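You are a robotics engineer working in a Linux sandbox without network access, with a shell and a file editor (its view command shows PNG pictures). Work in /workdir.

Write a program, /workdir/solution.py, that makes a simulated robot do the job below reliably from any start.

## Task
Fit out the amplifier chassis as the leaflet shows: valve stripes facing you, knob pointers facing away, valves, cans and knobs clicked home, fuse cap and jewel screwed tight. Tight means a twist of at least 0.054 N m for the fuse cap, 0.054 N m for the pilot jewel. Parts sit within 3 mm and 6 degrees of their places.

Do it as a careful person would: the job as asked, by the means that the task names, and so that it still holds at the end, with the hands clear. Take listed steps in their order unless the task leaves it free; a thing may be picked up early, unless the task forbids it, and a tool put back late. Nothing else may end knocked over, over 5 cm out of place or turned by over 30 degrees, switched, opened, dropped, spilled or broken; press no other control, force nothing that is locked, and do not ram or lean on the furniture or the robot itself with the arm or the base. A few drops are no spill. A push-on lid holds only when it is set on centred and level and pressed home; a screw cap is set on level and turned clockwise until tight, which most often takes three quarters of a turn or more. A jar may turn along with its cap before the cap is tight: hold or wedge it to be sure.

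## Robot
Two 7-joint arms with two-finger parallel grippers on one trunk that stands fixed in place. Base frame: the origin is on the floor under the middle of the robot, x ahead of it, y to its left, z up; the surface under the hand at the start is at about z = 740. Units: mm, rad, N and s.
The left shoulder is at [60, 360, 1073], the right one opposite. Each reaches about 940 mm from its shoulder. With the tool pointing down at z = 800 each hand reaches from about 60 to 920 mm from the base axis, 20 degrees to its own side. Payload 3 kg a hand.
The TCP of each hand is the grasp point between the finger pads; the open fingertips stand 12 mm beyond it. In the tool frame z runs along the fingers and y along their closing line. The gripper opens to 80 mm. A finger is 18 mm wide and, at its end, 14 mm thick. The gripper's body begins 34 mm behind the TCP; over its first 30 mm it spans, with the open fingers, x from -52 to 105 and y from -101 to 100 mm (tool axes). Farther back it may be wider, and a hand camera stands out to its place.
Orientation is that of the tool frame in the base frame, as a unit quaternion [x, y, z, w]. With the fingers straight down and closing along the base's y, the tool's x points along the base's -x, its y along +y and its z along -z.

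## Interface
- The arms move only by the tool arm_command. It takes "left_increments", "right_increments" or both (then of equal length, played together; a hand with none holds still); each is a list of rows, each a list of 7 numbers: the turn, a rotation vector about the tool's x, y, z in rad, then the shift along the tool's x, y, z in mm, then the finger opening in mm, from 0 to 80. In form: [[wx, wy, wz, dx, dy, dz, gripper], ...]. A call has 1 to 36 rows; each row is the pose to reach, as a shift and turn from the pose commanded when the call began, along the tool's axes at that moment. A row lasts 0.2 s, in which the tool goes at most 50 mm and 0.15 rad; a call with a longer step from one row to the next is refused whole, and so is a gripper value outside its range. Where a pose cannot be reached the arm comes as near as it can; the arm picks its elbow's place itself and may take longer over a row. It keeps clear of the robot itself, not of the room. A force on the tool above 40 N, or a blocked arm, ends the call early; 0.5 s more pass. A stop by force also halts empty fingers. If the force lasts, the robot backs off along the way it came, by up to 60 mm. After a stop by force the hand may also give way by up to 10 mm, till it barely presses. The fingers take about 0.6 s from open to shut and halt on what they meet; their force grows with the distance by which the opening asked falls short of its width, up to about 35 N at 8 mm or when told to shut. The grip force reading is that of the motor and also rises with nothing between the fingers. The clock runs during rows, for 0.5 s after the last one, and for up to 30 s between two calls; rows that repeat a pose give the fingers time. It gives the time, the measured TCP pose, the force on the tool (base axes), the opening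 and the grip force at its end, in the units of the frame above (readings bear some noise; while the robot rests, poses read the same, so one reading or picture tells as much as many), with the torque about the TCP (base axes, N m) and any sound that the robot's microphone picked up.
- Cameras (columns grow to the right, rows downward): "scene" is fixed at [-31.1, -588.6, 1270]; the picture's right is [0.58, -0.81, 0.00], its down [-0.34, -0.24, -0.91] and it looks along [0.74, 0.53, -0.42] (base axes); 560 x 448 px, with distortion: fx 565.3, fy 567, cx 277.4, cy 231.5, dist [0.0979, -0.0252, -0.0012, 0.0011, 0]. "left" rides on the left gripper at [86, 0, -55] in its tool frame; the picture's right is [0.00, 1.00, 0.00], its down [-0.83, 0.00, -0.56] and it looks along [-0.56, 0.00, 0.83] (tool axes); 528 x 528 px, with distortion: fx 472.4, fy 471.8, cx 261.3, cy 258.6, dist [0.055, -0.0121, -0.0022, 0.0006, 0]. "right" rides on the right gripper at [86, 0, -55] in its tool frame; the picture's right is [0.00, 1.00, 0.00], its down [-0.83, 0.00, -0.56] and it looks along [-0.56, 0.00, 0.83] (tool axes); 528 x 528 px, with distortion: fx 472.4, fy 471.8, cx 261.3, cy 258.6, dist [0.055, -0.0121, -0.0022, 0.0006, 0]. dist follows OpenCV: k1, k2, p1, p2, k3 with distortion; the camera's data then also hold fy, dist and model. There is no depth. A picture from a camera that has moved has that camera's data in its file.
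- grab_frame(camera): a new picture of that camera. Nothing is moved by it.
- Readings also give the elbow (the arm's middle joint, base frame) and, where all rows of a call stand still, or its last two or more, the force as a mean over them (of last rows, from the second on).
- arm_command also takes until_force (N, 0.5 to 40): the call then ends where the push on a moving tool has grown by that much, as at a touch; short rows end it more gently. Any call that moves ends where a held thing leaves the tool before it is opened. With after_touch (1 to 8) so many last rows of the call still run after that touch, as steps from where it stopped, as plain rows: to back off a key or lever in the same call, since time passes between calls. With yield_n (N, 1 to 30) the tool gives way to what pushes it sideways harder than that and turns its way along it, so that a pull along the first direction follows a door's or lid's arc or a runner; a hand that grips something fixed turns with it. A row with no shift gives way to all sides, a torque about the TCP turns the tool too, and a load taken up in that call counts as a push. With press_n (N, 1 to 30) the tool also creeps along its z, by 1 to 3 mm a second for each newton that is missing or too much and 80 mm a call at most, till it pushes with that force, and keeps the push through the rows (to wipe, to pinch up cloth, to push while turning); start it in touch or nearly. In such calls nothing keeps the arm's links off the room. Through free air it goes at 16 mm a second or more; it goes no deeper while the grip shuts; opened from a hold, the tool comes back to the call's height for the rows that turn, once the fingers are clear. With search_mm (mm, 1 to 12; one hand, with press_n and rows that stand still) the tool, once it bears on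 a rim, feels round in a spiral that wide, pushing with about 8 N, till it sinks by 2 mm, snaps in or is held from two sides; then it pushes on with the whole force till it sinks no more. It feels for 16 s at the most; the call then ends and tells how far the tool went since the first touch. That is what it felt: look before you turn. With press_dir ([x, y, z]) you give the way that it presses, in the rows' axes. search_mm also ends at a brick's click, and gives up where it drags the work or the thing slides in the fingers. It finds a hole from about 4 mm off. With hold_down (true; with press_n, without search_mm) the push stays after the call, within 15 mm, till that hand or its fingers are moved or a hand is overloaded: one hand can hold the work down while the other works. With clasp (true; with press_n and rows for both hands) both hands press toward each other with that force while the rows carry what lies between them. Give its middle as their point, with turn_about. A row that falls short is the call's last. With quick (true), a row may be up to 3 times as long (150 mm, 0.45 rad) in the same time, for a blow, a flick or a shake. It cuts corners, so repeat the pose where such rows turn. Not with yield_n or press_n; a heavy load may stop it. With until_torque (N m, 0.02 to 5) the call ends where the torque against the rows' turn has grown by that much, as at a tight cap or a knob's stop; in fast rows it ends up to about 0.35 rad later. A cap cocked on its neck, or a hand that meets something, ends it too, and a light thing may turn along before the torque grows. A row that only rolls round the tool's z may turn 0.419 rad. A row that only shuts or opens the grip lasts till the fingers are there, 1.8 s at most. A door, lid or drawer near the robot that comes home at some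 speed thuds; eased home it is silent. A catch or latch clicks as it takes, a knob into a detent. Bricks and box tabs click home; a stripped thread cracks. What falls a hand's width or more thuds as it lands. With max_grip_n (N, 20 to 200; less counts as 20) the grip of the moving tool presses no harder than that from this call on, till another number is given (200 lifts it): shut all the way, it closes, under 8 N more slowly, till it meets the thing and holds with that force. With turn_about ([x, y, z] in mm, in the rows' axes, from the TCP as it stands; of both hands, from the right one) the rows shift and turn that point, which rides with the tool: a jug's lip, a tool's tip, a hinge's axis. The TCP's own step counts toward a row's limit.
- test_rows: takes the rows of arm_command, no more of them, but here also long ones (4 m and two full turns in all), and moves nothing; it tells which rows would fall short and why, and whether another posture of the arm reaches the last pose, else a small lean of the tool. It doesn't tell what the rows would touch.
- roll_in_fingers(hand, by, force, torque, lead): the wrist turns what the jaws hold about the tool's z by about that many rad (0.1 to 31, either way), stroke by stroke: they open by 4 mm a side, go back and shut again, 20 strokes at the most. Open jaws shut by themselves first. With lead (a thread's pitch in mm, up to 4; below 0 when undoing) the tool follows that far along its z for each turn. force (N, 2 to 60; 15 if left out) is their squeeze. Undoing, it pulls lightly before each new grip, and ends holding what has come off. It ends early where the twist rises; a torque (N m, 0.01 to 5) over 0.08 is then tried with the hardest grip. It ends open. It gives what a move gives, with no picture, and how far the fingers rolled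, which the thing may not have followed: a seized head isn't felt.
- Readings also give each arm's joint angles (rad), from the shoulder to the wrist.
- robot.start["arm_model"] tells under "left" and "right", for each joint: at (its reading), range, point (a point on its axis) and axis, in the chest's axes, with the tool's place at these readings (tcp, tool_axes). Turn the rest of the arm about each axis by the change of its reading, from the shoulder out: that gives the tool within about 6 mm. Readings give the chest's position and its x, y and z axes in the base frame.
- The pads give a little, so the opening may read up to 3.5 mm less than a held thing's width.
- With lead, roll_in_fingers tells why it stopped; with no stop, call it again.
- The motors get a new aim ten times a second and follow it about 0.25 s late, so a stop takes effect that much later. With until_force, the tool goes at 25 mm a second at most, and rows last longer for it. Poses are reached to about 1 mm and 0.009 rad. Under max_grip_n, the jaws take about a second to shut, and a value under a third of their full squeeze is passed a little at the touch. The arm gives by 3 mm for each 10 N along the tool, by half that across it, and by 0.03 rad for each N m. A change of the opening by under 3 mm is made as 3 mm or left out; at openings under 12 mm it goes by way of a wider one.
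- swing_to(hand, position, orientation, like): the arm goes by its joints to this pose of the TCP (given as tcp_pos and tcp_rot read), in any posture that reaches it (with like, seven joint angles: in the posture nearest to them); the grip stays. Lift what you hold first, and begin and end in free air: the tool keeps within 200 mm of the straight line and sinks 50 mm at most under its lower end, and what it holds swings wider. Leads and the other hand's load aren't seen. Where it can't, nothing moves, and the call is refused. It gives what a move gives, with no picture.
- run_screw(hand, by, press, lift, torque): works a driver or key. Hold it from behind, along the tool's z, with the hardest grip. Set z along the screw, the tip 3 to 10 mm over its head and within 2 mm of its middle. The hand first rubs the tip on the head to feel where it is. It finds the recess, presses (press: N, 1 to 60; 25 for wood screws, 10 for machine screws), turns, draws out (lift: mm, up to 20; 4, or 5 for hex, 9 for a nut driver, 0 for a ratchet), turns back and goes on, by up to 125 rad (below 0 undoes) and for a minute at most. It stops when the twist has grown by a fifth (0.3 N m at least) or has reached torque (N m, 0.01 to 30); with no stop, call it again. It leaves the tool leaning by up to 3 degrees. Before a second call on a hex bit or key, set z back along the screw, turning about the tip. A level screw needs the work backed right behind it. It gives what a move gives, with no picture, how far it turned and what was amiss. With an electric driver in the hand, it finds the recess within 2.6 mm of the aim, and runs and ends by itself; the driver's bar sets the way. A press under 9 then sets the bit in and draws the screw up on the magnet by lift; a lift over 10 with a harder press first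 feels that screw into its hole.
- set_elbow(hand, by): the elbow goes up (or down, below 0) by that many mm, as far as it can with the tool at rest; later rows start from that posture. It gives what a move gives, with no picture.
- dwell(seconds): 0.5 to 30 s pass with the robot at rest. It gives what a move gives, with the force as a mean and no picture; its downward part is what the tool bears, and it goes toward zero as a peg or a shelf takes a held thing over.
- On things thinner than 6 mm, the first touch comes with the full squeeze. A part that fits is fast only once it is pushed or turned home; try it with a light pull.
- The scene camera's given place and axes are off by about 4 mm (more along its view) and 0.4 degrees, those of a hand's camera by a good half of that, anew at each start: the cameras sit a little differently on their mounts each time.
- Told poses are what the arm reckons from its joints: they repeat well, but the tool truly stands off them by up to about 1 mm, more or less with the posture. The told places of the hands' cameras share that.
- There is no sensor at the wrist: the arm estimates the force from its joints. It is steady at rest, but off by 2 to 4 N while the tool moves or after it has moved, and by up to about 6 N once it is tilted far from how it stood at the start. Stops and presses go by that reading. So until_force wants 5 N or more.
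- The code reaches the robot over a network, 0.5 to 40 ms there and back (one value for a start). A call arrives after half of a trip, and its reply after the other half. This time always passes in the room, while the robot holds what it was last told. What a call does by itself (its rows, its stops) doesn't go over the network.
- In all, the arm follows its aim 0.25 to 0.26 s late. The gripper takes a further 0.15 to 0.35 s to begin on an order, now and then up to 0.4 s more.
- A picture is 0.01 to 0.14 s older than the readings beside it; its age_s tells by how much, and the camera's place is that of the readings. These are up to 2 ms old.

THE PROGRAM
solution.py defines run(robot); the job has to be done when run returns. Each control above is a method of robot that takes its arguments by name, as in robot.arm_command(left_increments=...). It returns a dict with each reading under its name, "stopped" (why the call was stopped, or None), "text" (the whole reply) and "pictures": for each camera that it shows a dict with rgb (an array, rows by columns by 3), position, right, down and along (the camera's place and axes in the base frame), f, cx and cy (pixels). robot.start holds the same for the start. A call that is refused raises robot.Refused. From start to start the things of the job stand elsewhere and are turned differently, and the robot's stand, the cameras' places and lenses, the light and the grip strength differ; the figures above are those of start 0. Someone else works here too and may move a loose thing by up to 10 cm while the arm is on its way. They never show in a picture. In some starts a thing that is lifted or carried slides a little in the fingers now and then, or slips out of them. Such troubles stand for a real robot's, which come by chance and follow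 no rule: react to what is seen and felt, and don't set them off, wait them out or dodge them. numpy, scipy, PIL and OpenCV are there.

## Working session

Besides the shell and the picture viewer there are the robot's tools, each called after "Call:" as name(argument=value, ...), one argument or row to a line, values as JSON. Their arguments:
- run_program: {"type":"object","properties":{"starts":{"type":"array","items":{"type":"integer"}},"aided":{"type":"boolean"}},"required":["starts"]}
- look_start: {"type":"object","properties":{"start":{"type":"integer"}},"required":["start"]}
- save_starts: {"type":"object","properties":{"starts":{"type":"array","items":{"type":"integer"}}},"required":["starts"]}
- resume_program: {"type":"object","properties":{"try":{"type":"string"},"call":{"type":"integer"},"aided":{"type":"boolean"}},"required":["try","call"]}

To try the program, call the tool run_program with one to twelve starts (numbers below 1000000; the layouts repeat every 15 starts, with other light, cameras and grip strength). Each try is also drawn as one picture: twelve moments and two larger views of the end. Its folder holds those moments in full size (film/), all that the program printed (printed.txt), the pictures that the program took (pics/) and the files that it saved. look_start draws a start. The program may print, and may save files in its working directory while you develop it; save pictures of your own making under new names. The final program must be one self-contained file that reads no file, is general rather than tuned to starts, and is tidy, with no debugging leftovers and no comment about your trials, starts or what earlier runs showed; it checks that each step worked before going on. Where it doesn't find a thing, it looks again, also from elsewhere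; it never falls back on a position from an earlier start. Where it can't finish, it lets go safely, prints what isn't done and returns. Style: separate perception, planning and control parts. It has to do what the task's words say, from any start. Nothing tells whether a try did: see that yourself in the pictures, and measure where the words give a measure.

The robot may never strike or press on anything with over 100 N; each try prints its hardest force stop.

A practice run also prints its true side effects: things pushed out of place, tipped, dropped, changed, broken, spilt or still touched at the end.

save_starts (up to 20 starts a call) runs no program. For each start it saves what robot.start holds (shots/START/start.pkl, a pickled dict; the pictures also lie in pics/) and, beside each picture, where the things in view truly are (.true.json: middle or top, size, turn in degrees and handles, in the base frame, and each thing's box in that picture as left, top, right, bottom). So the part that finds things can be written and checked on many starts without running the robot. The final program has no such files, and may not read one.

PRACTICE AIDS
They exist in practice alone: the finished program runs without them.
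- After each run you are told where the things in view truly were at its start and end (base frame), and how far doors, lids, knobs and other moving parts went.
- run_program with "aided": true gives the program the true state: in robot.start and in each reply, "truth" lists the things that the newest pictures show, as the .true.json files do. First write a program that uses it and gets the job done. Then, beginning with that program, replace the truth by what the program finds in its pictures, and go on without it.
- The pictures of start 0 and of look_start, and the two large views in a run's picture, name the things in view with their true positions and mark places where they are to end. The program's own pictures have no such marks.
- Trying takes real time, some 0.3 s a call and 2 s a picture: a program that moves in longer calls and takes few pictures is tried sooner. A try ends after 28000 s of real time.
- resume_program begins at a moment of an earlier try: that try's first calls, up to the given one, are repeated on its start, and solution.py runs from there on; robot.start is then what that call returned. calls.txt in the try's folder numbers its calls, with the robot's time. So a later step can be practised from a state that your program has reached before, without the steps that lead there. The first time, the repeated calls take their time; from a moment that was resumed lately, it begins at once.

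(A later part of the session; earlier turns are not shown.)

```bash
cd /workdir/dev; cat src/60_skills.py src/55_bench.py
```

```text
# =============================================================================
# Control: handling parts
# =============================================================================

class Hands:
    """The moves by which a part is picked up, shifted, passed on and put down."""

    FAINT = 0.13            # edges that agree less than this with a picture are not those of the part
    SURE = 0.40             # how well they should agree with two pictures before a second hand takes hold

    def __init__(self, bench):
        self.bench, self.scene = bench, bench.scene

    def take(self, arm, part):
        """Shuts the jaws on a part."""
        arm.set_jaws(0, max_grip_n=200)
        print('take', arm.side, part.kind.name, 'opening', arm.opening)  #D
        if not max(part.kind.width - 7, 2.5) < arm.opening < part.kind.width + 4:
            arm.failed.append(arm.pose)
            arm.set_jaws(max(arm.opening, part.kind.width) + 8)
            arm.move(arm.pose @ shift(z=-STANDOFF), 12)
            raise Trouble(f"the jaws did not shut on the {part.kind.name}")
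        arm.part, part.grip = part, squared(inverse(arm.pose) @ part.pose)

    def let_go(self, arm, play=PLAY):
        part, arm.part = arm.part, None
        part.pose, part.grip = arm.pose @ part.grip, None
        arm.set_jaws(part.kind.width + play)
        return part

    def check_grip(self, arm, *onlookers):
        """Measures how the part lies in the fingers, with the hand's own camera and those of other hands.

        Tells how well that agrees with the pictures, and whether they show the part's mark."""
        part, views = arm.part, [self.bench.view(each) for each in (arm, *onlookers)]
        grip, agreement = fit_in_hand(part.kind, arm.pose, part.grip, views)
        print('grip', arm.side, len(views), 'agree %.2f' % agreement, 'moved', apply(grip, part.kind.middle) - apply(part.grip, part.kind.middle), '%.1f deg' % angle_between(axis(grip), axis(part.grip)), GRIP(grip))  #D
        if agreement > self.FAINT:
            part.grip = grip
        part.pose = arm.pose @ part.grip
        mark_shown = part.read_mark(views)
        TRUTH(self.bench, part)  #D
        return agreement, mark_shown

    def pick_up(self, pick):
        arm, part = pick.arm, pick.part
        self.bench.park(self.bench.other(arm))
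        arm.set_jaws(pick.opening)
        self.bench.travel(arm, part.pose @ pick.grasp @ shift(z=-STANDOFF))
        view = self.bench.view(arm)
        neighbours = [solid for other in self.scene.loose if other is not part for solid in other.solids()]
        pose, agreement = track(part.kind, part.pose, view, neighbours)
        colour = colour_score(part.kind, pose[None], [Colours(view)])[0][0]
        print('track agree %.2f colour %.2f' % (agreement, colour), 'moved', apply(pose, part.kind.middle) - part.middle)  #D
        if agreement + 0.5 * colour < 0.25:
            raise Trouble(f"the {part.kind.name} has been moved")
        part.pose = pose
        goal = pose @ pick.grasp
        arm.reach(goal @ shift(z=-STANDOFF + 12), within=0.5)
        short = arm.feel(goal, 9)
        print('descent short %.1f' % short)  #D
        if short > 3.5:
            arm.failed.append(goal)
            arm.move(goal @ shift(z=-STANDOFF), 12)
            raise Trouble(f"the fingers met something on their way to the {part.kind.name}")
        self.take(arm, part)
        self.scene.loose.remove(part)
        arm.follow(shift(z=np.array([0, 10, 70])) @ arm.pose, np.array([5, 15]))
        self.check_grip(arm)

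    def drag(self, arm, start, end):
        """Presses the shut fingertips on a part and draws it over the ground."""
        self.bench.park(self.bench.other(arm))
        arm.set_jaws(0)
        self.bench.travel(arm, shift(z=22) @ start)
        arm.feel(shift(z=-8) @ start, 5, 4)
        down = (-arm.pose[2, :3]).tolist()
        arm.stay(3, press_n=5, press_dir=down)
        arm.move(shift(*origin(end) - origin(start)) @ arm.pose, 2, press_n=5, press_dir=down)
        arm.follow(shift(z=np.array([0, 4, 45])) @ arm.pose, np.array([1, 15]))

    def set_down(self, arm, effort=None):
        """Leaves the held part in the open, where it can be picked up in a better grasp."""
        self.bench.park(self.bench.other(arm))
        pose = plan_set_down(arm, self.bench.arms, self.scene.obstacles(), effort)
        if pose is None:
            raise Trouble(f"there is no room to set the {arm.part.kind.name} down")
        self.bench.travel(arm, shift(z=35) @ pose @ inverse(arm.part.grip))
        self.check_grip(arm)
        goal = pose @ turn(Z, heading(inverse(pose) @ arm.part.pose)) @ inverse(arm.part.grip)
        arm.reach(shift(z=20) @ goal, within=0.5)
        arm.feel(shift(z=-3) @ goal, 6, 3)
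        self.scene.loose.append(self.let_go(arm))
        arm.move(arm.pose @ shift(z=-STANDOFF), 12)

    def meet(self, holder, guest, visits):
        """Brings the guest before the held part, for the first of the visits that can be made; returns that one."""
        opening = holder.part.kind.width + PLAY
        guest.set_jaws(opening)
        for visit in visits[:10]:
            meetings = plan_meetings(holder, guest, visit, STANDOFF, opening, self.scene.obstacles())
            for hold, wait in itertools.islice(meetings, 3):
                try:
                    if max(gap(holder.pose, hold)) > 1:
                        if clearance(hold[None], moving_points(holder), arm_solids(guest), 60)[0] < 50 or gap(holder.pose, guest.pose)[0] < 200:
                            self.bench.park(guest)
                        self.bench.travel(holder, hold)
                    self.bench.travel(guest, wait)
                    return visit
                except Lost:
                    raise
                except Trouble as trouble:
                    print('meet:', trouble)  #D
                    continue
        raise Trouble(f"the hands cannot meet at the {holder.part.kind.name}")

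    def hand_over(self, holder, visits):
        """Passes the part to the other hand, unless what that hand sees of it calls for another plan."""
        guest, part = self.bench.other(holder), holder.part
        print('visits', [GRIP(inverse(v)) for v in visits[:3]])  #D
        visit = self.meet(holder, guest, visits)
        planned = part.grip
        if self.check_grip(holder, guest)[0] < self.SURE - 0.03 * len(holder.failed):
            holder.failed.append(holder.pose)
            raise Trouble(f"the {part.kind.name} cannot be made out in the {holder.side} hand")
        distance, angle = gap(planned @ shift(*part.kind.middle), part.grip @ shift(*part.kind.middle))
        if distance > 6 or angle > 9 or share_part(part.kind, inverse(part.grip), visit[None])[0] < 2:
            return
        goal = part.pose @ visit
        guest.reach(goal @ shift(z=-STANDOFF + 10), within=0.5)
        if guest.feel(goal, 10) > 4:
            guest.failed.append(goal)
            guest.move(goal @ shift(z=-STANDOFF), 12)
            raise Trouble(f"the {guest.side} hand met something on its way to the {part.kind.name}")
        self.take(guest, part)
        holder.part = None
        holder.set_jaws(part.kind.width + PLAY)
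        holder.move(holder.pose @ shift(z=-STANDOFF), 12)
        guest.stay()
        self.bench.park(holder)
        self.check_grip(guest)


class Fitter:
    """The moves by which a held part is made fast in its seat."""

    NUDGES = [(0, 0), (1, 0), (-1, 0), (0, 1), (0, -1), (2, 0), (-2, 0)]    # in units of the seat's play, x towards the camera
    PUSH = 26               # N
    SCREW_GRIP = 26         # N; at this the fingers slip long before a thread strips
    TIGHT = 0.08            # N m

    def __init__(self, hands):
        self.hands, self.bench, self.scene, self.redone = hands, hands.bench, hands.scene, []

    @staticmethod
    def height(arm, seat):
        """How far the held part stands above its seat."""
        return origin(arm.pose @ arm.part.grip)[2] - origin(seat.pose)[2]

    def lift_out(self, arm, seat):
        arm.move(shift(z=seat.entry + 12 - self.height(arm, seat)) @ arm.pose, 5)

    def aim(self, arm, seat):
        """Measures the grip anew above a seat, and returns the tool pose that puts the part on it."""
        part, mark_shown = arm.part, self.hands.check_grip(arm)[1]
        goal = seat.pose @ turn(Z, 0 if seat.kind in MARKED else heading(part.pose)) @ inverse(part.grip)
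        room = hand_room(goal[None], seat.kind.width + 6, self.scene.around(seat), floor=-1)[0]
        if room < -1 or not is_final(seat.kind, inverse(part.grip)) or (seat.kind in MARKED and not mark_shown):
            raise Trouble(f"the {seat.kind.name} has slid in the fingers")
        return goal

    def enter(self, arm, seat):
        """Lowers the part until it rests in its seat, trying a little to each side if it does not go in."""
        for attempt, nudge_by in enumerate(self.NUDGES):
            goal = self.aim(arm, seat)
            goal = shift(*apply(turn(Z, heading(goal)), seat.play * np.array([*nudge_by, 0]))) @ goal
            arm.reach(shift(z=seat.entry + 4) @ goal, 6)
            arm.feel(shift(z=-1.5) @ goal, 7, 3)
            print('touch at %.1f' % self.height(arm, seat), 'nudge', nudge_by, arm.force)  #D
            if seat.kind is FUSE and attempt > 2 and self.height(arm, seat) > seat.catch:
                arm.press(8, search_mm=2)
            if self.height(arm, seat) < seat.catch:
                return
            self.lift_out(arm, seat)
        raise Trouble(f"the {seat} does not go in")

    def push_home(self, arm, seat):
        """Presses the part until it clicks.  If it sticks, it is rocked about its axis and pressed in a fresh grip."""
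        arm.sounds.clear()
        about = shift(*origin(seat.pose))
        for rock in (0, 2.5, 5):
            if rock:
                arm.press(14, about @ turn(Z, rock * np.sin(np.linspace(0, 2 * np.pi, 17))) @ inverse(about) @ arm.pose)
                arm.set_jaws(seat.kind.width + 4)
                arm.set_jaws(0)
            arm.press(30 if rock else self.PUSH)
            print('pressed', rock, 'to %.1f' % self.height(arm, seat), arm.sounds, arm.force)  #D
            if any("snap" in sound or "click" in sound for sound in arm.sounds):
                return
        self.lift_out(arm, seat)
        raise Trouble(f"the {seat} did not click")

    def screw_home(self, arm, seat, stroke):
        """Turns the part clockwise, stroke by stroke, and tells whether it came to hold against the twist asked for."""
        about = frame_along(Z, X, origin(arm.pose @ arm.part.grip))
        start, angles = inverse(about) @ arm.pose, np.linspace(0, -stroke, stroke // 6 + 1)
        for turned in range(0, 2 * THREAD_TURN, stroke):
            path = about @ turn(Z, angles) @ shift(z=-np.minimum(turned - angles, THREAD_TURN) / 360 * THREAD_PITCH) @ start
            tight = turned >= THREAD_TURN and arm.resists_twist(self.TIGHT)
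            if turned:
                arm.move(path[0], turn_speed=7.5)
                arm.set_jaws(0)
            arm.follow(path[:3] if tight else path, turn_speed=7.5, max_grip_n=self.SCREW_GRIP)
            arm.set_jaws(seat.kind.width + 8)
            print('stroke from', turned, 'tight', tight, arm.force, arm.sounds)  #D
            if tight:
                return True
        return False

    def look_at_seat(self, arm, seat):
        """The part as the hand's camera shows it in its seat, and whether it is home and turned as it should be."""
        view = self.bench.view(arm)
        pose, agreement = track(seat.kind, seat.pose, view, self.scene.installed())
        part = Part(seat.kind, pose)
        part.read_mark([view])
        off = inverse(seat.pose) @ part.pose
        print('SEATED', seat, 'agree %.2f' % agreement, 'off', origin(off), 'tilt %.1f yaw %.1f' % (angle_between(axis(off), Z), heading(off)))  #D
        TRUTH(self.bench, part)  #D
        return part, agreement > 0.2 and origin(off)[2] < 2.2 and (not part.marked or abs(heading(off)) < 4.5)

    def install(self, arm, seat, tool, stroke):
        """Puts the held part on its seat, makes it fast, and checks it; one that sits badly is taken off again."""
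        self.bench.park(self.bench.other(arm))
        self.bench.travel(arm, shift(z=seat.entry + 12) @ tool)
        self.enter(arm, seat)
        if seat.fastening == CLICKED:
            self.push_home(arm, seat)
        tight = seat.fastening == SCREWED and self.screw_home(arm, seat, stroke)
        part, seated = self.hands.let_go(arm, 8), arm.pose
        arm.follow(shift(z=np.array([0, 20, 50])) @ seated, np.array([6, 15]))
        seen, right = self.look_at_seat(arm, seat)
        if not (right or tight) and self.redone.count(seat) < 2:
            self.redone.append(seat)
            if seen.marked:
                part.roll(heading(inverse(part.pose) @ seen.pose))
            arm.feel(seated, 9)
            self.hands.take(arm, part)
            self.lift_out(arm, seat)
            raise Trouble(f"the {seat} did not sit right")
        if not right:
            print(f"The {seat} could not be seen to sit right.")
        if seat.fastening == SCREWED and not tight:
            print(f"The {seat} could not be felt to be tight.")
        self.scene.fitted[seat] = Part(seat.kind, seat.pose)


# =============================================================================
# Control: moving about the bench and looking at it
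# =============================================================================

class Bench:
    """Both arms, and what they know of the things in front of them."""

    PARKS = {"left": shift(380, 560, 1170) @ turn(Y, 180), "right": shift(380, -500, 1170) @ turn(Y, 180)}
    UNEXPLORED = [Solid.box((200, -2000, 0), (2000, 2000, 900)), Solid.box((640, -2000, 0), (2000, 2000, 1030))]
    OVERVIEWS = [(610, 60), (520, -80), (520, 200), (700, 200), (700, -80)]
    SURVEY = {"right": [(-150, -90), (-110, -310), (0, -340), (110, -310)],
              "left": [(-150, 110), (-110, 350), (10, 380), (120, 320)]}

    def __init__(self, robot):
        self.arms = [Arm(robot, side) for side in ("right", "left")]
        self.scene = None

    def other(self, arm):
        return self.arms[arm is self.arms[0]]

    def obstacles(self, arm, *without):
        return (self.scene.obstacles(*without) if self.scene else self.UNEXPLORED) + arm_solids(self.other(arm))

    def travel(self, arm, goals, costs=0.0, detour=True):
        """Takes a hand to the best of some poses to which there is a way, if need be by way of its parking place."""
        obstacles, goals = self.obstacles(arm), np.reshape(goals, (-1, 4, 4))
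        for _ in range(3 if len(goals) else 0):
            arm.raise_elbow()
            joints, effort = postures(arm, goals, obstacles)
            order = np.argsort(effort + costs)[:min(np.isfinite(effort).sum(), 6)]
            way = next(filter(None, (plan_travel(arm, goals[i], joints[i], obstacles) for i in order)), None)
            if way:
                path, room = way
                room = ndimage.minimum_filter1d(room, 3)[1:]
                if arm.follow(path, np.clip(1.3 * room, 7, 40), np.clip(0.4 * room, 3, 7)):
                    return arm.raise_elbow()
                print('travel short', arm.side, np.round(gap(path[-1], arm.pose)), np.round(arm.joints, 2).tolist())  #D
                if arm.reading["stopped"]:
                    raise Trouble(f"the {arm.side} arm was stopped on its way")
            if len(order) and detour and not self.parked(arm):
                print('detour', arm.side)  #D
                self.park(arm)
            elif not way:
                break
        if len(goals) == 1:
            arm.failed.append(goals[0])
        raise Trouble(f"the {arm.side} arm has no way to go")

    def parked(self, arm):
        return gap(arm.pose, arm.base @ self.PARKS[arm.side])[0] < 70

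    def park(self, arm):
        if not self.parked(arm):
            yaws, rises = grid((0, -45, 45, -90, 90), (0, 60))
            places = shift(z=rises) @ arm.base @ self.PARKS[arm.side] @ turn(Z, yaws)
            self.travel(arm, places, abs(yaws) / 60 + rises / 60, detour=False)

    def view(self, arm):
        hands = [solid.at(arm.pose) for solid in fingers(arm.opening)]
        other = self.other(arm)
        hands += hand_solids(other.pose, other.opening) + link_solids(other.chain, other.joints)
        return View(arm.picture(), arm.pose, arm.mount, hands, CHASSIS if self.scene else (), arm.mat_tone)

    def look(self, arm, target, distance, tilt=0.0, azimuth=180.0, roll=None, without=()):
        """A view of a target from about the wished side, in a list that is empty if the arm cannot get there."""
        goals, costs = plan_looks(arm, np.array(target, float), distance, tilt, azimuth, roll, self.obstacles(arm, *without))
        try:
            self.travel(arm, goals, costs)
        except Trouble:
            return []
        return [self.view(arm)]

    def find_chassis(self):
        """Makes the chassis the origin of all poses."""
        for arm, around in itertools.product(self.arms, self.OVERVIEWS):
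            self.park(self.other(arm))
            for view in self.look(arm, (*around, TABLE_HEIGHT - TABLE_LEVEL), 450, 20, roll=0):
                chassis = find_chassis(view, around)
                if chassis is not None:
                    for each in self.arms:
                        each.reckon_from(chassis)
                    self.scene = Scene()
                    return
        raise Trouble("the chassis is nowhere to be seen")

    def calibrate(self, arm):
        """Measures where the arm's camera sits on its hand, and where the chassis stands for this arm."""
        own = 1 if arm.side == "left" else -1
        angles = [(34, 180, 0), (34, 230, 50), (34, 130, -50), (8, 180, 0), (25, 180 - own * 90, -own * 90),
                  (12, 180 - own * 20, 180), (48, 180 - own * 20, -own * 20)]
        views = []
        for distance in (270, 320):
            for angle in angles:
                views += self.look(arm, (30, 20, SOCKET_TOP + 1), distance, *angle)
            found = calibrate(views, np.eye(4))
            if found:
                arm.mount = found[0]
                return arm.reckon_from(found[1])
        raise Trouble(f"the {arm.side} camera could not be calibrated")

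    def survey_views(self, arm, tilt=0.0):
        self.park(self.other(arm))
        views = [view for spot in self.SURVEY[arm.side] for view in self.look(arm, (*spot, MAT_LEVEL + 1), 370, tilt)]
        if views and arm.mat_tone is None:
            arm.mat_tone = measure_mat_tone(views)
        for view in views:
            view.mat_tone = arm.mat_tone
        return views

    def explore(self):
        """Finds the chassis, calibrates both arms on it, and finds the parts."""
        self.find_chassis()
        views = []
        for arm in self.arms:
            self.park(self.other(arm))
            self.calibrate(arm)
            views += self.survey_views(arm)
        self.scene.update(views, survey=True)

    def survey(self, tilt):
        self.scene.update([view for arm in self.arms for view in self.survey_views(arm, tilt)], survey=True)

    def inspect(self, arm, part):
        """Looks closely at a part from two sides, and returns it as it is then found."""
        self.park(self.other(arm))
        along = 90.0 if stands(part.pose) else heading(frame_along(Z, axis(part.pose), part.middle))
        side = along + (90 if part.kind.family == "valve" or stands(part.pose) else 0)
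        distance = 140 + 0.4 * part.kind.length
        views = [view for azimuth in (side, side + 180) for view in self.look(arm, part.middle + 6 * Z, distance, 35, azimuth, without=[part])]
        if not views:
            raise Trouble(f"the {part.kind.name} cannot be looked at")
        found = [fresh for fresh in self.scene.update(views) if fresh.kind is part.kind]
        if not found:
            found = self.look_around(arm, part)
        nearest = min(found, key=lambda fresh: length(fresh.middle - part.middle))
        if length(nearest.middle - part.middle) > 25:
            raise Trouble(f"the {part.kind.name} has been moved")
        nearest.read_mark(views)
        return nearest

    def look_around(self, arm, part):
        """Searches the surroundings of the place where a part was."""
        views = [view for azimuth in (130, 230) for view in self.look(arm, part.middle + 6 * Z, 320, 15, azimuth)]
        found = [fresh for fresh in self.scene.update(views) if fresh.kind is part.kind]
        if not found:
            raise Lost(f"the {part.kind.name} is not where it was")
        return found
```

```bash
cd /workdir/dev; cat src/70_task.py src/50_control.py src/44_moves.py
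```

```text
# =============================================================================
# The job
# =============================================================================

class Job:
    """Fits one part after the other, and gets over what goes wrong on the way."""

    MOST_STEPS = 36

    def __init__(self, bench):
        self.bench, self.scene, self.hands = bench, bench.scene, Hands(bench)
        self.fitter = Fitter(self.hands)
        self.surveys, self.unfound = 0, self.scene.missing()
        self.setbacks = 0       # steps that have failed in the present grip

    @property
    def holder(self):
        return next((arm for arm in self.bench.arms if arm.part), None)

    def plan_pick(self, part, routes):
        return plan_pick(self.bench.arms, part, self.scene.obstacles(part), routes.effort)

    def fetch(self, routes):
        """Picks up the handiest part for a seat, or drags one to where that can be done."""
        parts = [part for part in self.scene.loose if part.kind is routes.kind]
        if not parts or self.scene.missing() > self.unfound:
            self.surveys += 1
            self.bench.survey(15 * (self.surveys % 3))
            self.unfound = self.scene.missing()
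            return
        picks = [pick for pick in (self.plan_pick(part, routes) for part in parts) if pick]
        pick = min(picks, key=lambda pick: pick.cost, default=None)
        part = pick.part if pick else parts[0]
        arm = pick.arm if pick else min(self.bench.arms, key=lambda arm: length(arm.chain.points[0] - part.middle))
        part = self.bench.inspect(arm, part)
        TRUTH(self.bench, part)  #D
        pick = self.plan_pick(part, routes)
        print('PICK', pick and (pick.arm.side, GRIP(inverse(pick.grasp)), pick.opening, 'cost %.1f effort %.1f' % (pick.cost, pick.effort)))  #D
        if pick is None or pick.cost - 1.2 * pick.effort > 9:
            drag = plan_drag(self.bench.arms, part, self.scene.obstacles(part))
            print('DRAG', drag and (drag[0].side, origin(drag[1]), origin(drag[2])))  #D
            if drag:
                self.hands.drag(*drag)
                part.pose = shift(*0.7 * (origin(drag[2]) - origin(drag[1]))) @ part.pose
                return
        if pick is None:
            raise Trouble(f"the {part.kind.name} cannot be got at")
        self.hands.pick_up(pick)

    def step(self, seat, routes):
        """Does what brings a part nearer to its seat; a grip that keeps failing is given up."""
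        arm = self.holder
        if arm is None:
            return self.fetch(routes)
        if self.setbacks < 2 and (arm.part.marked or seat.kind not in MARKED):
            seating = plan_seating(arm, seat, arm.part.grip, self.scene.around(seat))
            if seating:
                return self.fitter.install(arm, seat, *seating)
        if self.setbacks < 4 and routes.by_hand:
            visits = routes.visits(self.bench.other(arm), inverse(arm.part.grip))[0]
            if len(visits):
                return self.hands.hand_over(arm, visits)
        self.hands.set_down(arm, routes.effort)

    def fit(self, seat):
        """Tells whether the seat got its part."""
        print('=====', seat)  #D
        for arm in self.bench.arms:
            arm.failed.clear()
        routes = Routes(self.bench.arms, seat, self.scene.around(seat))
        for _ in range(self.MOST_STEPS):
            holder = self.holder
            try:
                self.step(seat, routes)
            except Trouble as trouble:
                print(f"{seat}: {trouble}")
                self.setbacks += 1
            if self.holder is None or self.holder is not holder:
                self.setbacks = 0
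            if seat in self.scene.fitted:
                return True
            if OVERTIME(): return False  #D
        return False

    def finish(self):
        """Puts down what is still held, and takes both hands away."""
        for arm in self.bench.arms:
            try:
                if arm.part:
                    self.hands.set_down(arm)
                self.bench.park(arm)
            except Trouble as trouble:
                print(trouble)


def run(robot):
    bench = Bench(robot)
    try:
        bench.explore()
    except Trouble as trouble:
        print(f"Nothing was fitted: {trouble}.")
        return
    job = Job(bench)
    SHOW(bench)  #D
    for seat in SEATS:
        if SKIP(seat): continue  #D
        if not job.fit(seat):
            GIVE_UP(job, seat)  #D
            break
    job.finish()
    missing = [str(seat) for seat in SEATS if seat not in bench.scene.fitted]
    print("Not done: " + ", ".join(missing) if missing else "All parts are fitted.")


# =============================================================================
# Control: one arm
# =============================================================================

class Trouble(Exception):
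    """A step did not work out."""


class Lost(Trouble):
    """A part is not where it was thought to be."""


class Arm:
    """One arm with its gripper and camera."""

    MOST_ROWS = 36
    GIVE = 0.35         # mm by which the arm gives way to each newton along the tool

    def __init__(self, robot, side):
        self.robot, self.side, self.reading = robot, side, robot.start
        self.base, self.jaws, self.mount, self.mat_tone = np.eye(4), WIDE_OPEN, CAMERA, None
        self.chain, self.part, self.sounds = None, None, []
        self.failed = []        # poses at which steps for the present seat have gone wrong
        self.reckon_from(np.eye(4))

    def reckon_from(self, place):
        """Makes this pose the origin of all poses that the arm takes and tells."""
        start = self.robot.start
        self.base = inverse(place) @ self.base
        chest = frame(np.array(start["chest axes"], float).T, start["chest position"])
        self.chain = Chain(start["arm_model"][self.side], self.base @ chest)

    def read(self, name):
        return np.array(self.reading[f"{self.side}_{name}"], float)

    @property
    def pose(self):
        return self.base @ frame(Rotation.from_quat(self.read("tcp_rot")).as_matrix(), self.read("tcp_pos"))

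    @property
    def joints(self):
        return self.read("joint angles")

    @property
    def opening(self):
        return float(self.read("opening"))

    @property
    def force(self):
        return self.base[:3, :3] @ self.read("force")

    def send(self, control, **arguments):
        try:
            self.reading = control(**arguments)
        except self.robot.Refused as refusal:
            raise Trouble(f"a move of the {self.side} arm was refused: {refusal}") from refusal
        self.sounds += [line for line in self.reading["text"].splitlines() if line.startswith("heard")]
        if self.part and not self.jaws and self.opening < 2.5:
            kind, self.part = self.part.kind, None
            raise Lost(f"the {kind.name} left the {self.side} hand")

    def raise_elbow(self):
        """Brings the elbow, which strays as the hand moves about, back to its highest place."""
        highest = self.chain.solve(self.pose[None], self.joints, rewind=False)[0][0]
        rise = np.diff(self.chain.forward(np.array([self.joints, highest]))[1][:, 3, 2])[0]
        if rise > 8:
            before, t0 = self.pose, self.reading.get("clock", 0)  #D
            self.send(self.robot.set_elbow, hand=self.side, by=float(rise + 5))
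            print('elbow', self.side, 'rise %.0f' % rise, 'off', np.round(self.joints - highest, 2).tolist(), 'moved', np.round(gap(before, self.pose), 2).tolist())  #D

    def command(self, poses, **options):
        """Sends one row for each pose; tells whether all of them ran."""
        for first in range(0, len(poses), self.MOST_ROWS):
            chunk = poses[first:first + self.MOST_ROWS]
            steps = inverse(self.pose) @ chunk
            rows = np.c_[rotation_vector(steps), origin(steps), np.full(len(chunk), self.jaws)]
            self.send(self.robot.arm_command, **{f"{self.side}_increments": rows.tolist()}, **options)
            distance, angle = gap(chunk[-1], self.pose)
            if self.reading["stopped"] or distance > 12 or angle > 4:
                return False
        return True

    def follow(self, path, speed=40.0, turn_speed=7.0, **options):
        """Goes through the poses of a path after its first, which is about where the tool is."""
        return self.command(paced(np.r_[[self.pose], path[1:]], speed, turn_speed), **options)

    def move(self, goal, speed=40.0, turn_speed=7.0, **options):
        return self.follow(np.array([self.pose, goal]), speed, turn_speed, **options)

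    def reach(self, goal, speed=15.0, within=0.25):
        """Moves to a pose in free air, and trims what is left over."""
        for _ in range(3):
            distance, angle = gap(self.pose, goal)
            if (distance < within and angle < within) or not self.move(goal, speed, 5.0):
                break
        return gap(self.pose, goal)[0] < 2.5

    def feel(self, goal, force, speed=5.0):
        """Moves towards a pose until something is in the way, and tells how far short of it that was."""
        for _ in range(4):
            before = gap(self.pose, goal)[0]
            if self.move(goal, speed, until_force=force) or before - gap(self.pose, goal)[0] < 1.0:
                break
        return gap(self.pose, goal)[0]

    def stay(self, rows=1, **options):
        return self.command(np.array([self.pose] * rows), **options)

    def set_jaws(self, opening, **options):
        self.jaws = float(min(opening, WIDE_OPEN))
        self.stay(**options)

    def press(self, force, path=None, **options):
        """Pushes straight down, standing or along a path, and then takes the load off again."""
        self.command(np.array([self.pose] * 8) if path is None else path, press_n=force, press_dir=(-self.pose[2, :3]).tolist(), **options)
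        print('   pressing', self.force, np.round(self.read("wrist_torque"), 2).tolist())  #D
        self.move(shift(z=self.GIVE * np.clip(self.force[2], 0, force)) @ self.pose, 2.5, until_force=5)

    def resists_twist(self, torque):
        """Whether what is between the fingers holds against this clockwise twist; the jaws end open."""
        self.send(self.robot.roll_in_fingers, hand=self.side, by=0.35, force=20, torque=torque, lead=THREAD_PITCH)
        return "twist" in (self.reading["stopped"] or "")

    def picture(self):
        return self.robot.grab_frame(camera=self.side)["pictures"][self.side]


# =============================================================================
# Planning: dragging and setting down
# =============================================================================

def inset(points, level):
    """How far points lie inside the outline of what has its top at this level."""
    support = min(SUPPORTS, key=lambda solid: abs(origin(solid.pose)[2] + solid.half[2] - level))
    return (support.half[:2] - abs(points - origin(support.pose))[..., :2]).min(-1)


def free_drags(part, obstacles):
    """Moves (along and across its axis) that a part can make on the ground, the shortest first, and their frame."""
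    about = frame_along(Z, axis(part.pose), part.middle)
    distances, level, moves = np.arange(0.0, 110.0, 4.0), ground_level(part.middle), []
    for direction in circle(1, np.add.outer((0, 180), (0, -7, 7, -15, 15, -30, 30, -60, 60, 90)).ravel()):
        steps = distances[:, None] * (about[:3, :3] @ direction)
        room = clearance(shift(*(steps + 2.5 * Z).T) @ part.pose, part.kind.points, obstacles, 5)
        inside = inset(part.middle + steps, level)
        free = np.logical_and.accumulate((room > min(room[0], 0) - 1.5) & (inside > min(inside[0], 18) - 1))
        moves += [distances[i] * direction for i in (3, 5, 8, 11, 15, 20, 26) if free[i]]
    return sorted(moves, key=lambda move: length(move * [1, 1.6, 0])), about


def plan_drag(arms, part, obstacles):
    """How to drag a part with the shut fingers to where it can be picked: an arm and tool poses, or None.

    Across its axis the part rolls, and goes half as far as the fingers: so it is moved only a little at a time."""
    moves, about = free_drags(part, obstacles)
    best_cost, best = np.inf, None
    for move in moves:
        cost = length(move) / 25
        if cost > best_cost - 1.5:
            break
        cost += clear_grasps(Part(part.kind, shift(*about[:3, :3] @ move) @ part.pose), obstacles)[2].min(initial=np.inf)
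        if cost < best_cost:
            stroke = plan_drag_stroke(arms, part, about, move * min(1, 13 / max(abs(move[1]), 1e-6)), obstacles)
            best_cost, best = (cost, stroke) if stroke else (best_cost, best)
    return best


def plan_drag_stroke(arms, part, about, move, obstacles):
    """The arm that best drags a part by this move, and its poses at the start and at the end; or None."""
    offset, yaw, lean = grid(np.array([0, -0.25, 0.25]) * part.kind.length, np.arange(0, 360, 15), (0, -20, 20))
    spots = apply(part.pose, part.kind.middle + offset[:, None] * Z) + Z * part.kind.width / 2 - about[:3, 1] * move[1] / 2
    starts = shift(*spots.T) @ turn(Z, yaw) @ turn(Y, lean) @ FLIP @ shift(z=-12)
    travel = about[:3, :3] @ (move * [1, 2, 0])
    room = np.min([hand_room(shift(*travel * done) @ starts, 0, obstacles) for done in np.linspace(0, 1, 5)], 0)
    cost = 12 / np.maximum(room, 0.1) + abs(offset) / 15 + abs(lean) / 20
    best_cost, best, starts, cost = np.inf, None, starts[room > 2], cost[room > 2]
    for arm in arms if len(starts) else ():
        total = cost + postures(arm, starts, obstacles, shift(z=STANDOFF) @ starts, shift(*travel) @ starts)[1]
        if total.min() < best_cost:
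            best_cost, best = total.min(), (arm, starts[total.argmin()], shift(*travel) @ starts[total.argmin()])
    return best


def resting_poses(part, obstacles):
    """Ways to leave the held part, the handiest first: upright if the grip allows it, lying, or with one end raised.

    Each is a stack of poses in the open, with their costs."""
    kind, tool = part.kind, inverse(part.grip)
    others = [solid for solid in obstacles if solid not in (TABLE, MAT)]
    spots = np.stack(grid(np.arange(-140, 221, 20), np.arange(-340, 341, 20), [MAT_LEVEL]), -1)
    spots = spots[cloud_clearance(spots[:, None] + 12 * Z, others, 50) > kind.width / 2 + 12]
    yaws = turn(Z, np.arange(0, 360, 30))

    def spread(attitude):
        poses = (shift(*spots.T)[:, None] @ yaws @ attitude).reshape(-1, 4, 4)
        room = np.minimum(clearance(poses, kind.points, others, 70), inset(apply(poses, [0 * Z, kind.length * Z]), MAT_LEVEL).min(1) + 5)
        return poses[room > 12], 40 / room[room > 12]

    for _, attitude in upright_attitudes(kind, tool):
        holders = holder_poses(kind)
        if len(holders):
            holders = holders[clearance(shift(z=18) @ holders, kind.points, obstacles) > 1]
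            yield (holders[:, None] @ yaws).reshape(-1, 4, 4), np.zeros(len(yaws) * len(holders))
        else:
            yield spread(attitude)
    lying = inverse(frame_along((0.3 * tool[:3, 0] - axis(tool)) * [1, 1, 0], Z, kind.middle))
    for tilt in (0, 12, 24):
        tilted = turn(Y, tilt * np.sign(axis(tool)[2])) @ lying
        yield spread(shift(z=-kind.lowest_line(tilted)[:, 2].min()) @ tilted)


def plan_set_down(arm, arms, obstacles, effort):
    """The pose at which the held part is best left to be picked up again (if effort is given), or None."""
    part, others = arm.part, [solid for solid in obstacles if solid not in (TABLE, MAT)]
    for poses, costs in resting_poses(part, obstacles):
        tools = poses @ inverse(part.grip)
        clear = clearance(tools, hand_points(part.kind.width + PLAY), [MAT], 2) > -4
        clear[clear] = approach_room(tools[clear], part.kind.width + PLAY, others, floor=5) > 5
        if clear.any():
            poses, tools = poses[clear], tools[clear]
            costs = costs[clear] + postures(arm, tools, obstacles, shift(z=STANDOFF) @ tools, tools @ shift(z=-STANDOFF))[1]
            if np.isfinite(costs).any():
                return best_to_pick(part, poses, costs, arms, obstacles, effort) if effort else poses[costs.argmin()]
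    return None


def best_to_pick(part, poses, costs, arms, obstacles, effort):
    """Of some cheap and unlike poses for a part, the one from which it is best picked up again."""
    best_cost, best = np.inf, None
    for _ in range(8):
        i = costs.argmin()
        if not np.isfinite(costs[i]) or best_cost < 4:
            break
        pick = plan_pick(arms, Part(part.kind, poses[i], marked=part.marked), obstacles, effort)
        total = pick.cost + 2 * pick.effort if pick else 50
        if total < best_cost:
            best_cost, best = total, poses[i]
        distances, angles = gap(poses[i], poses)
        costs = np.where((distances < 120) & (angles < 50), np.inf, costs)
    return best
```

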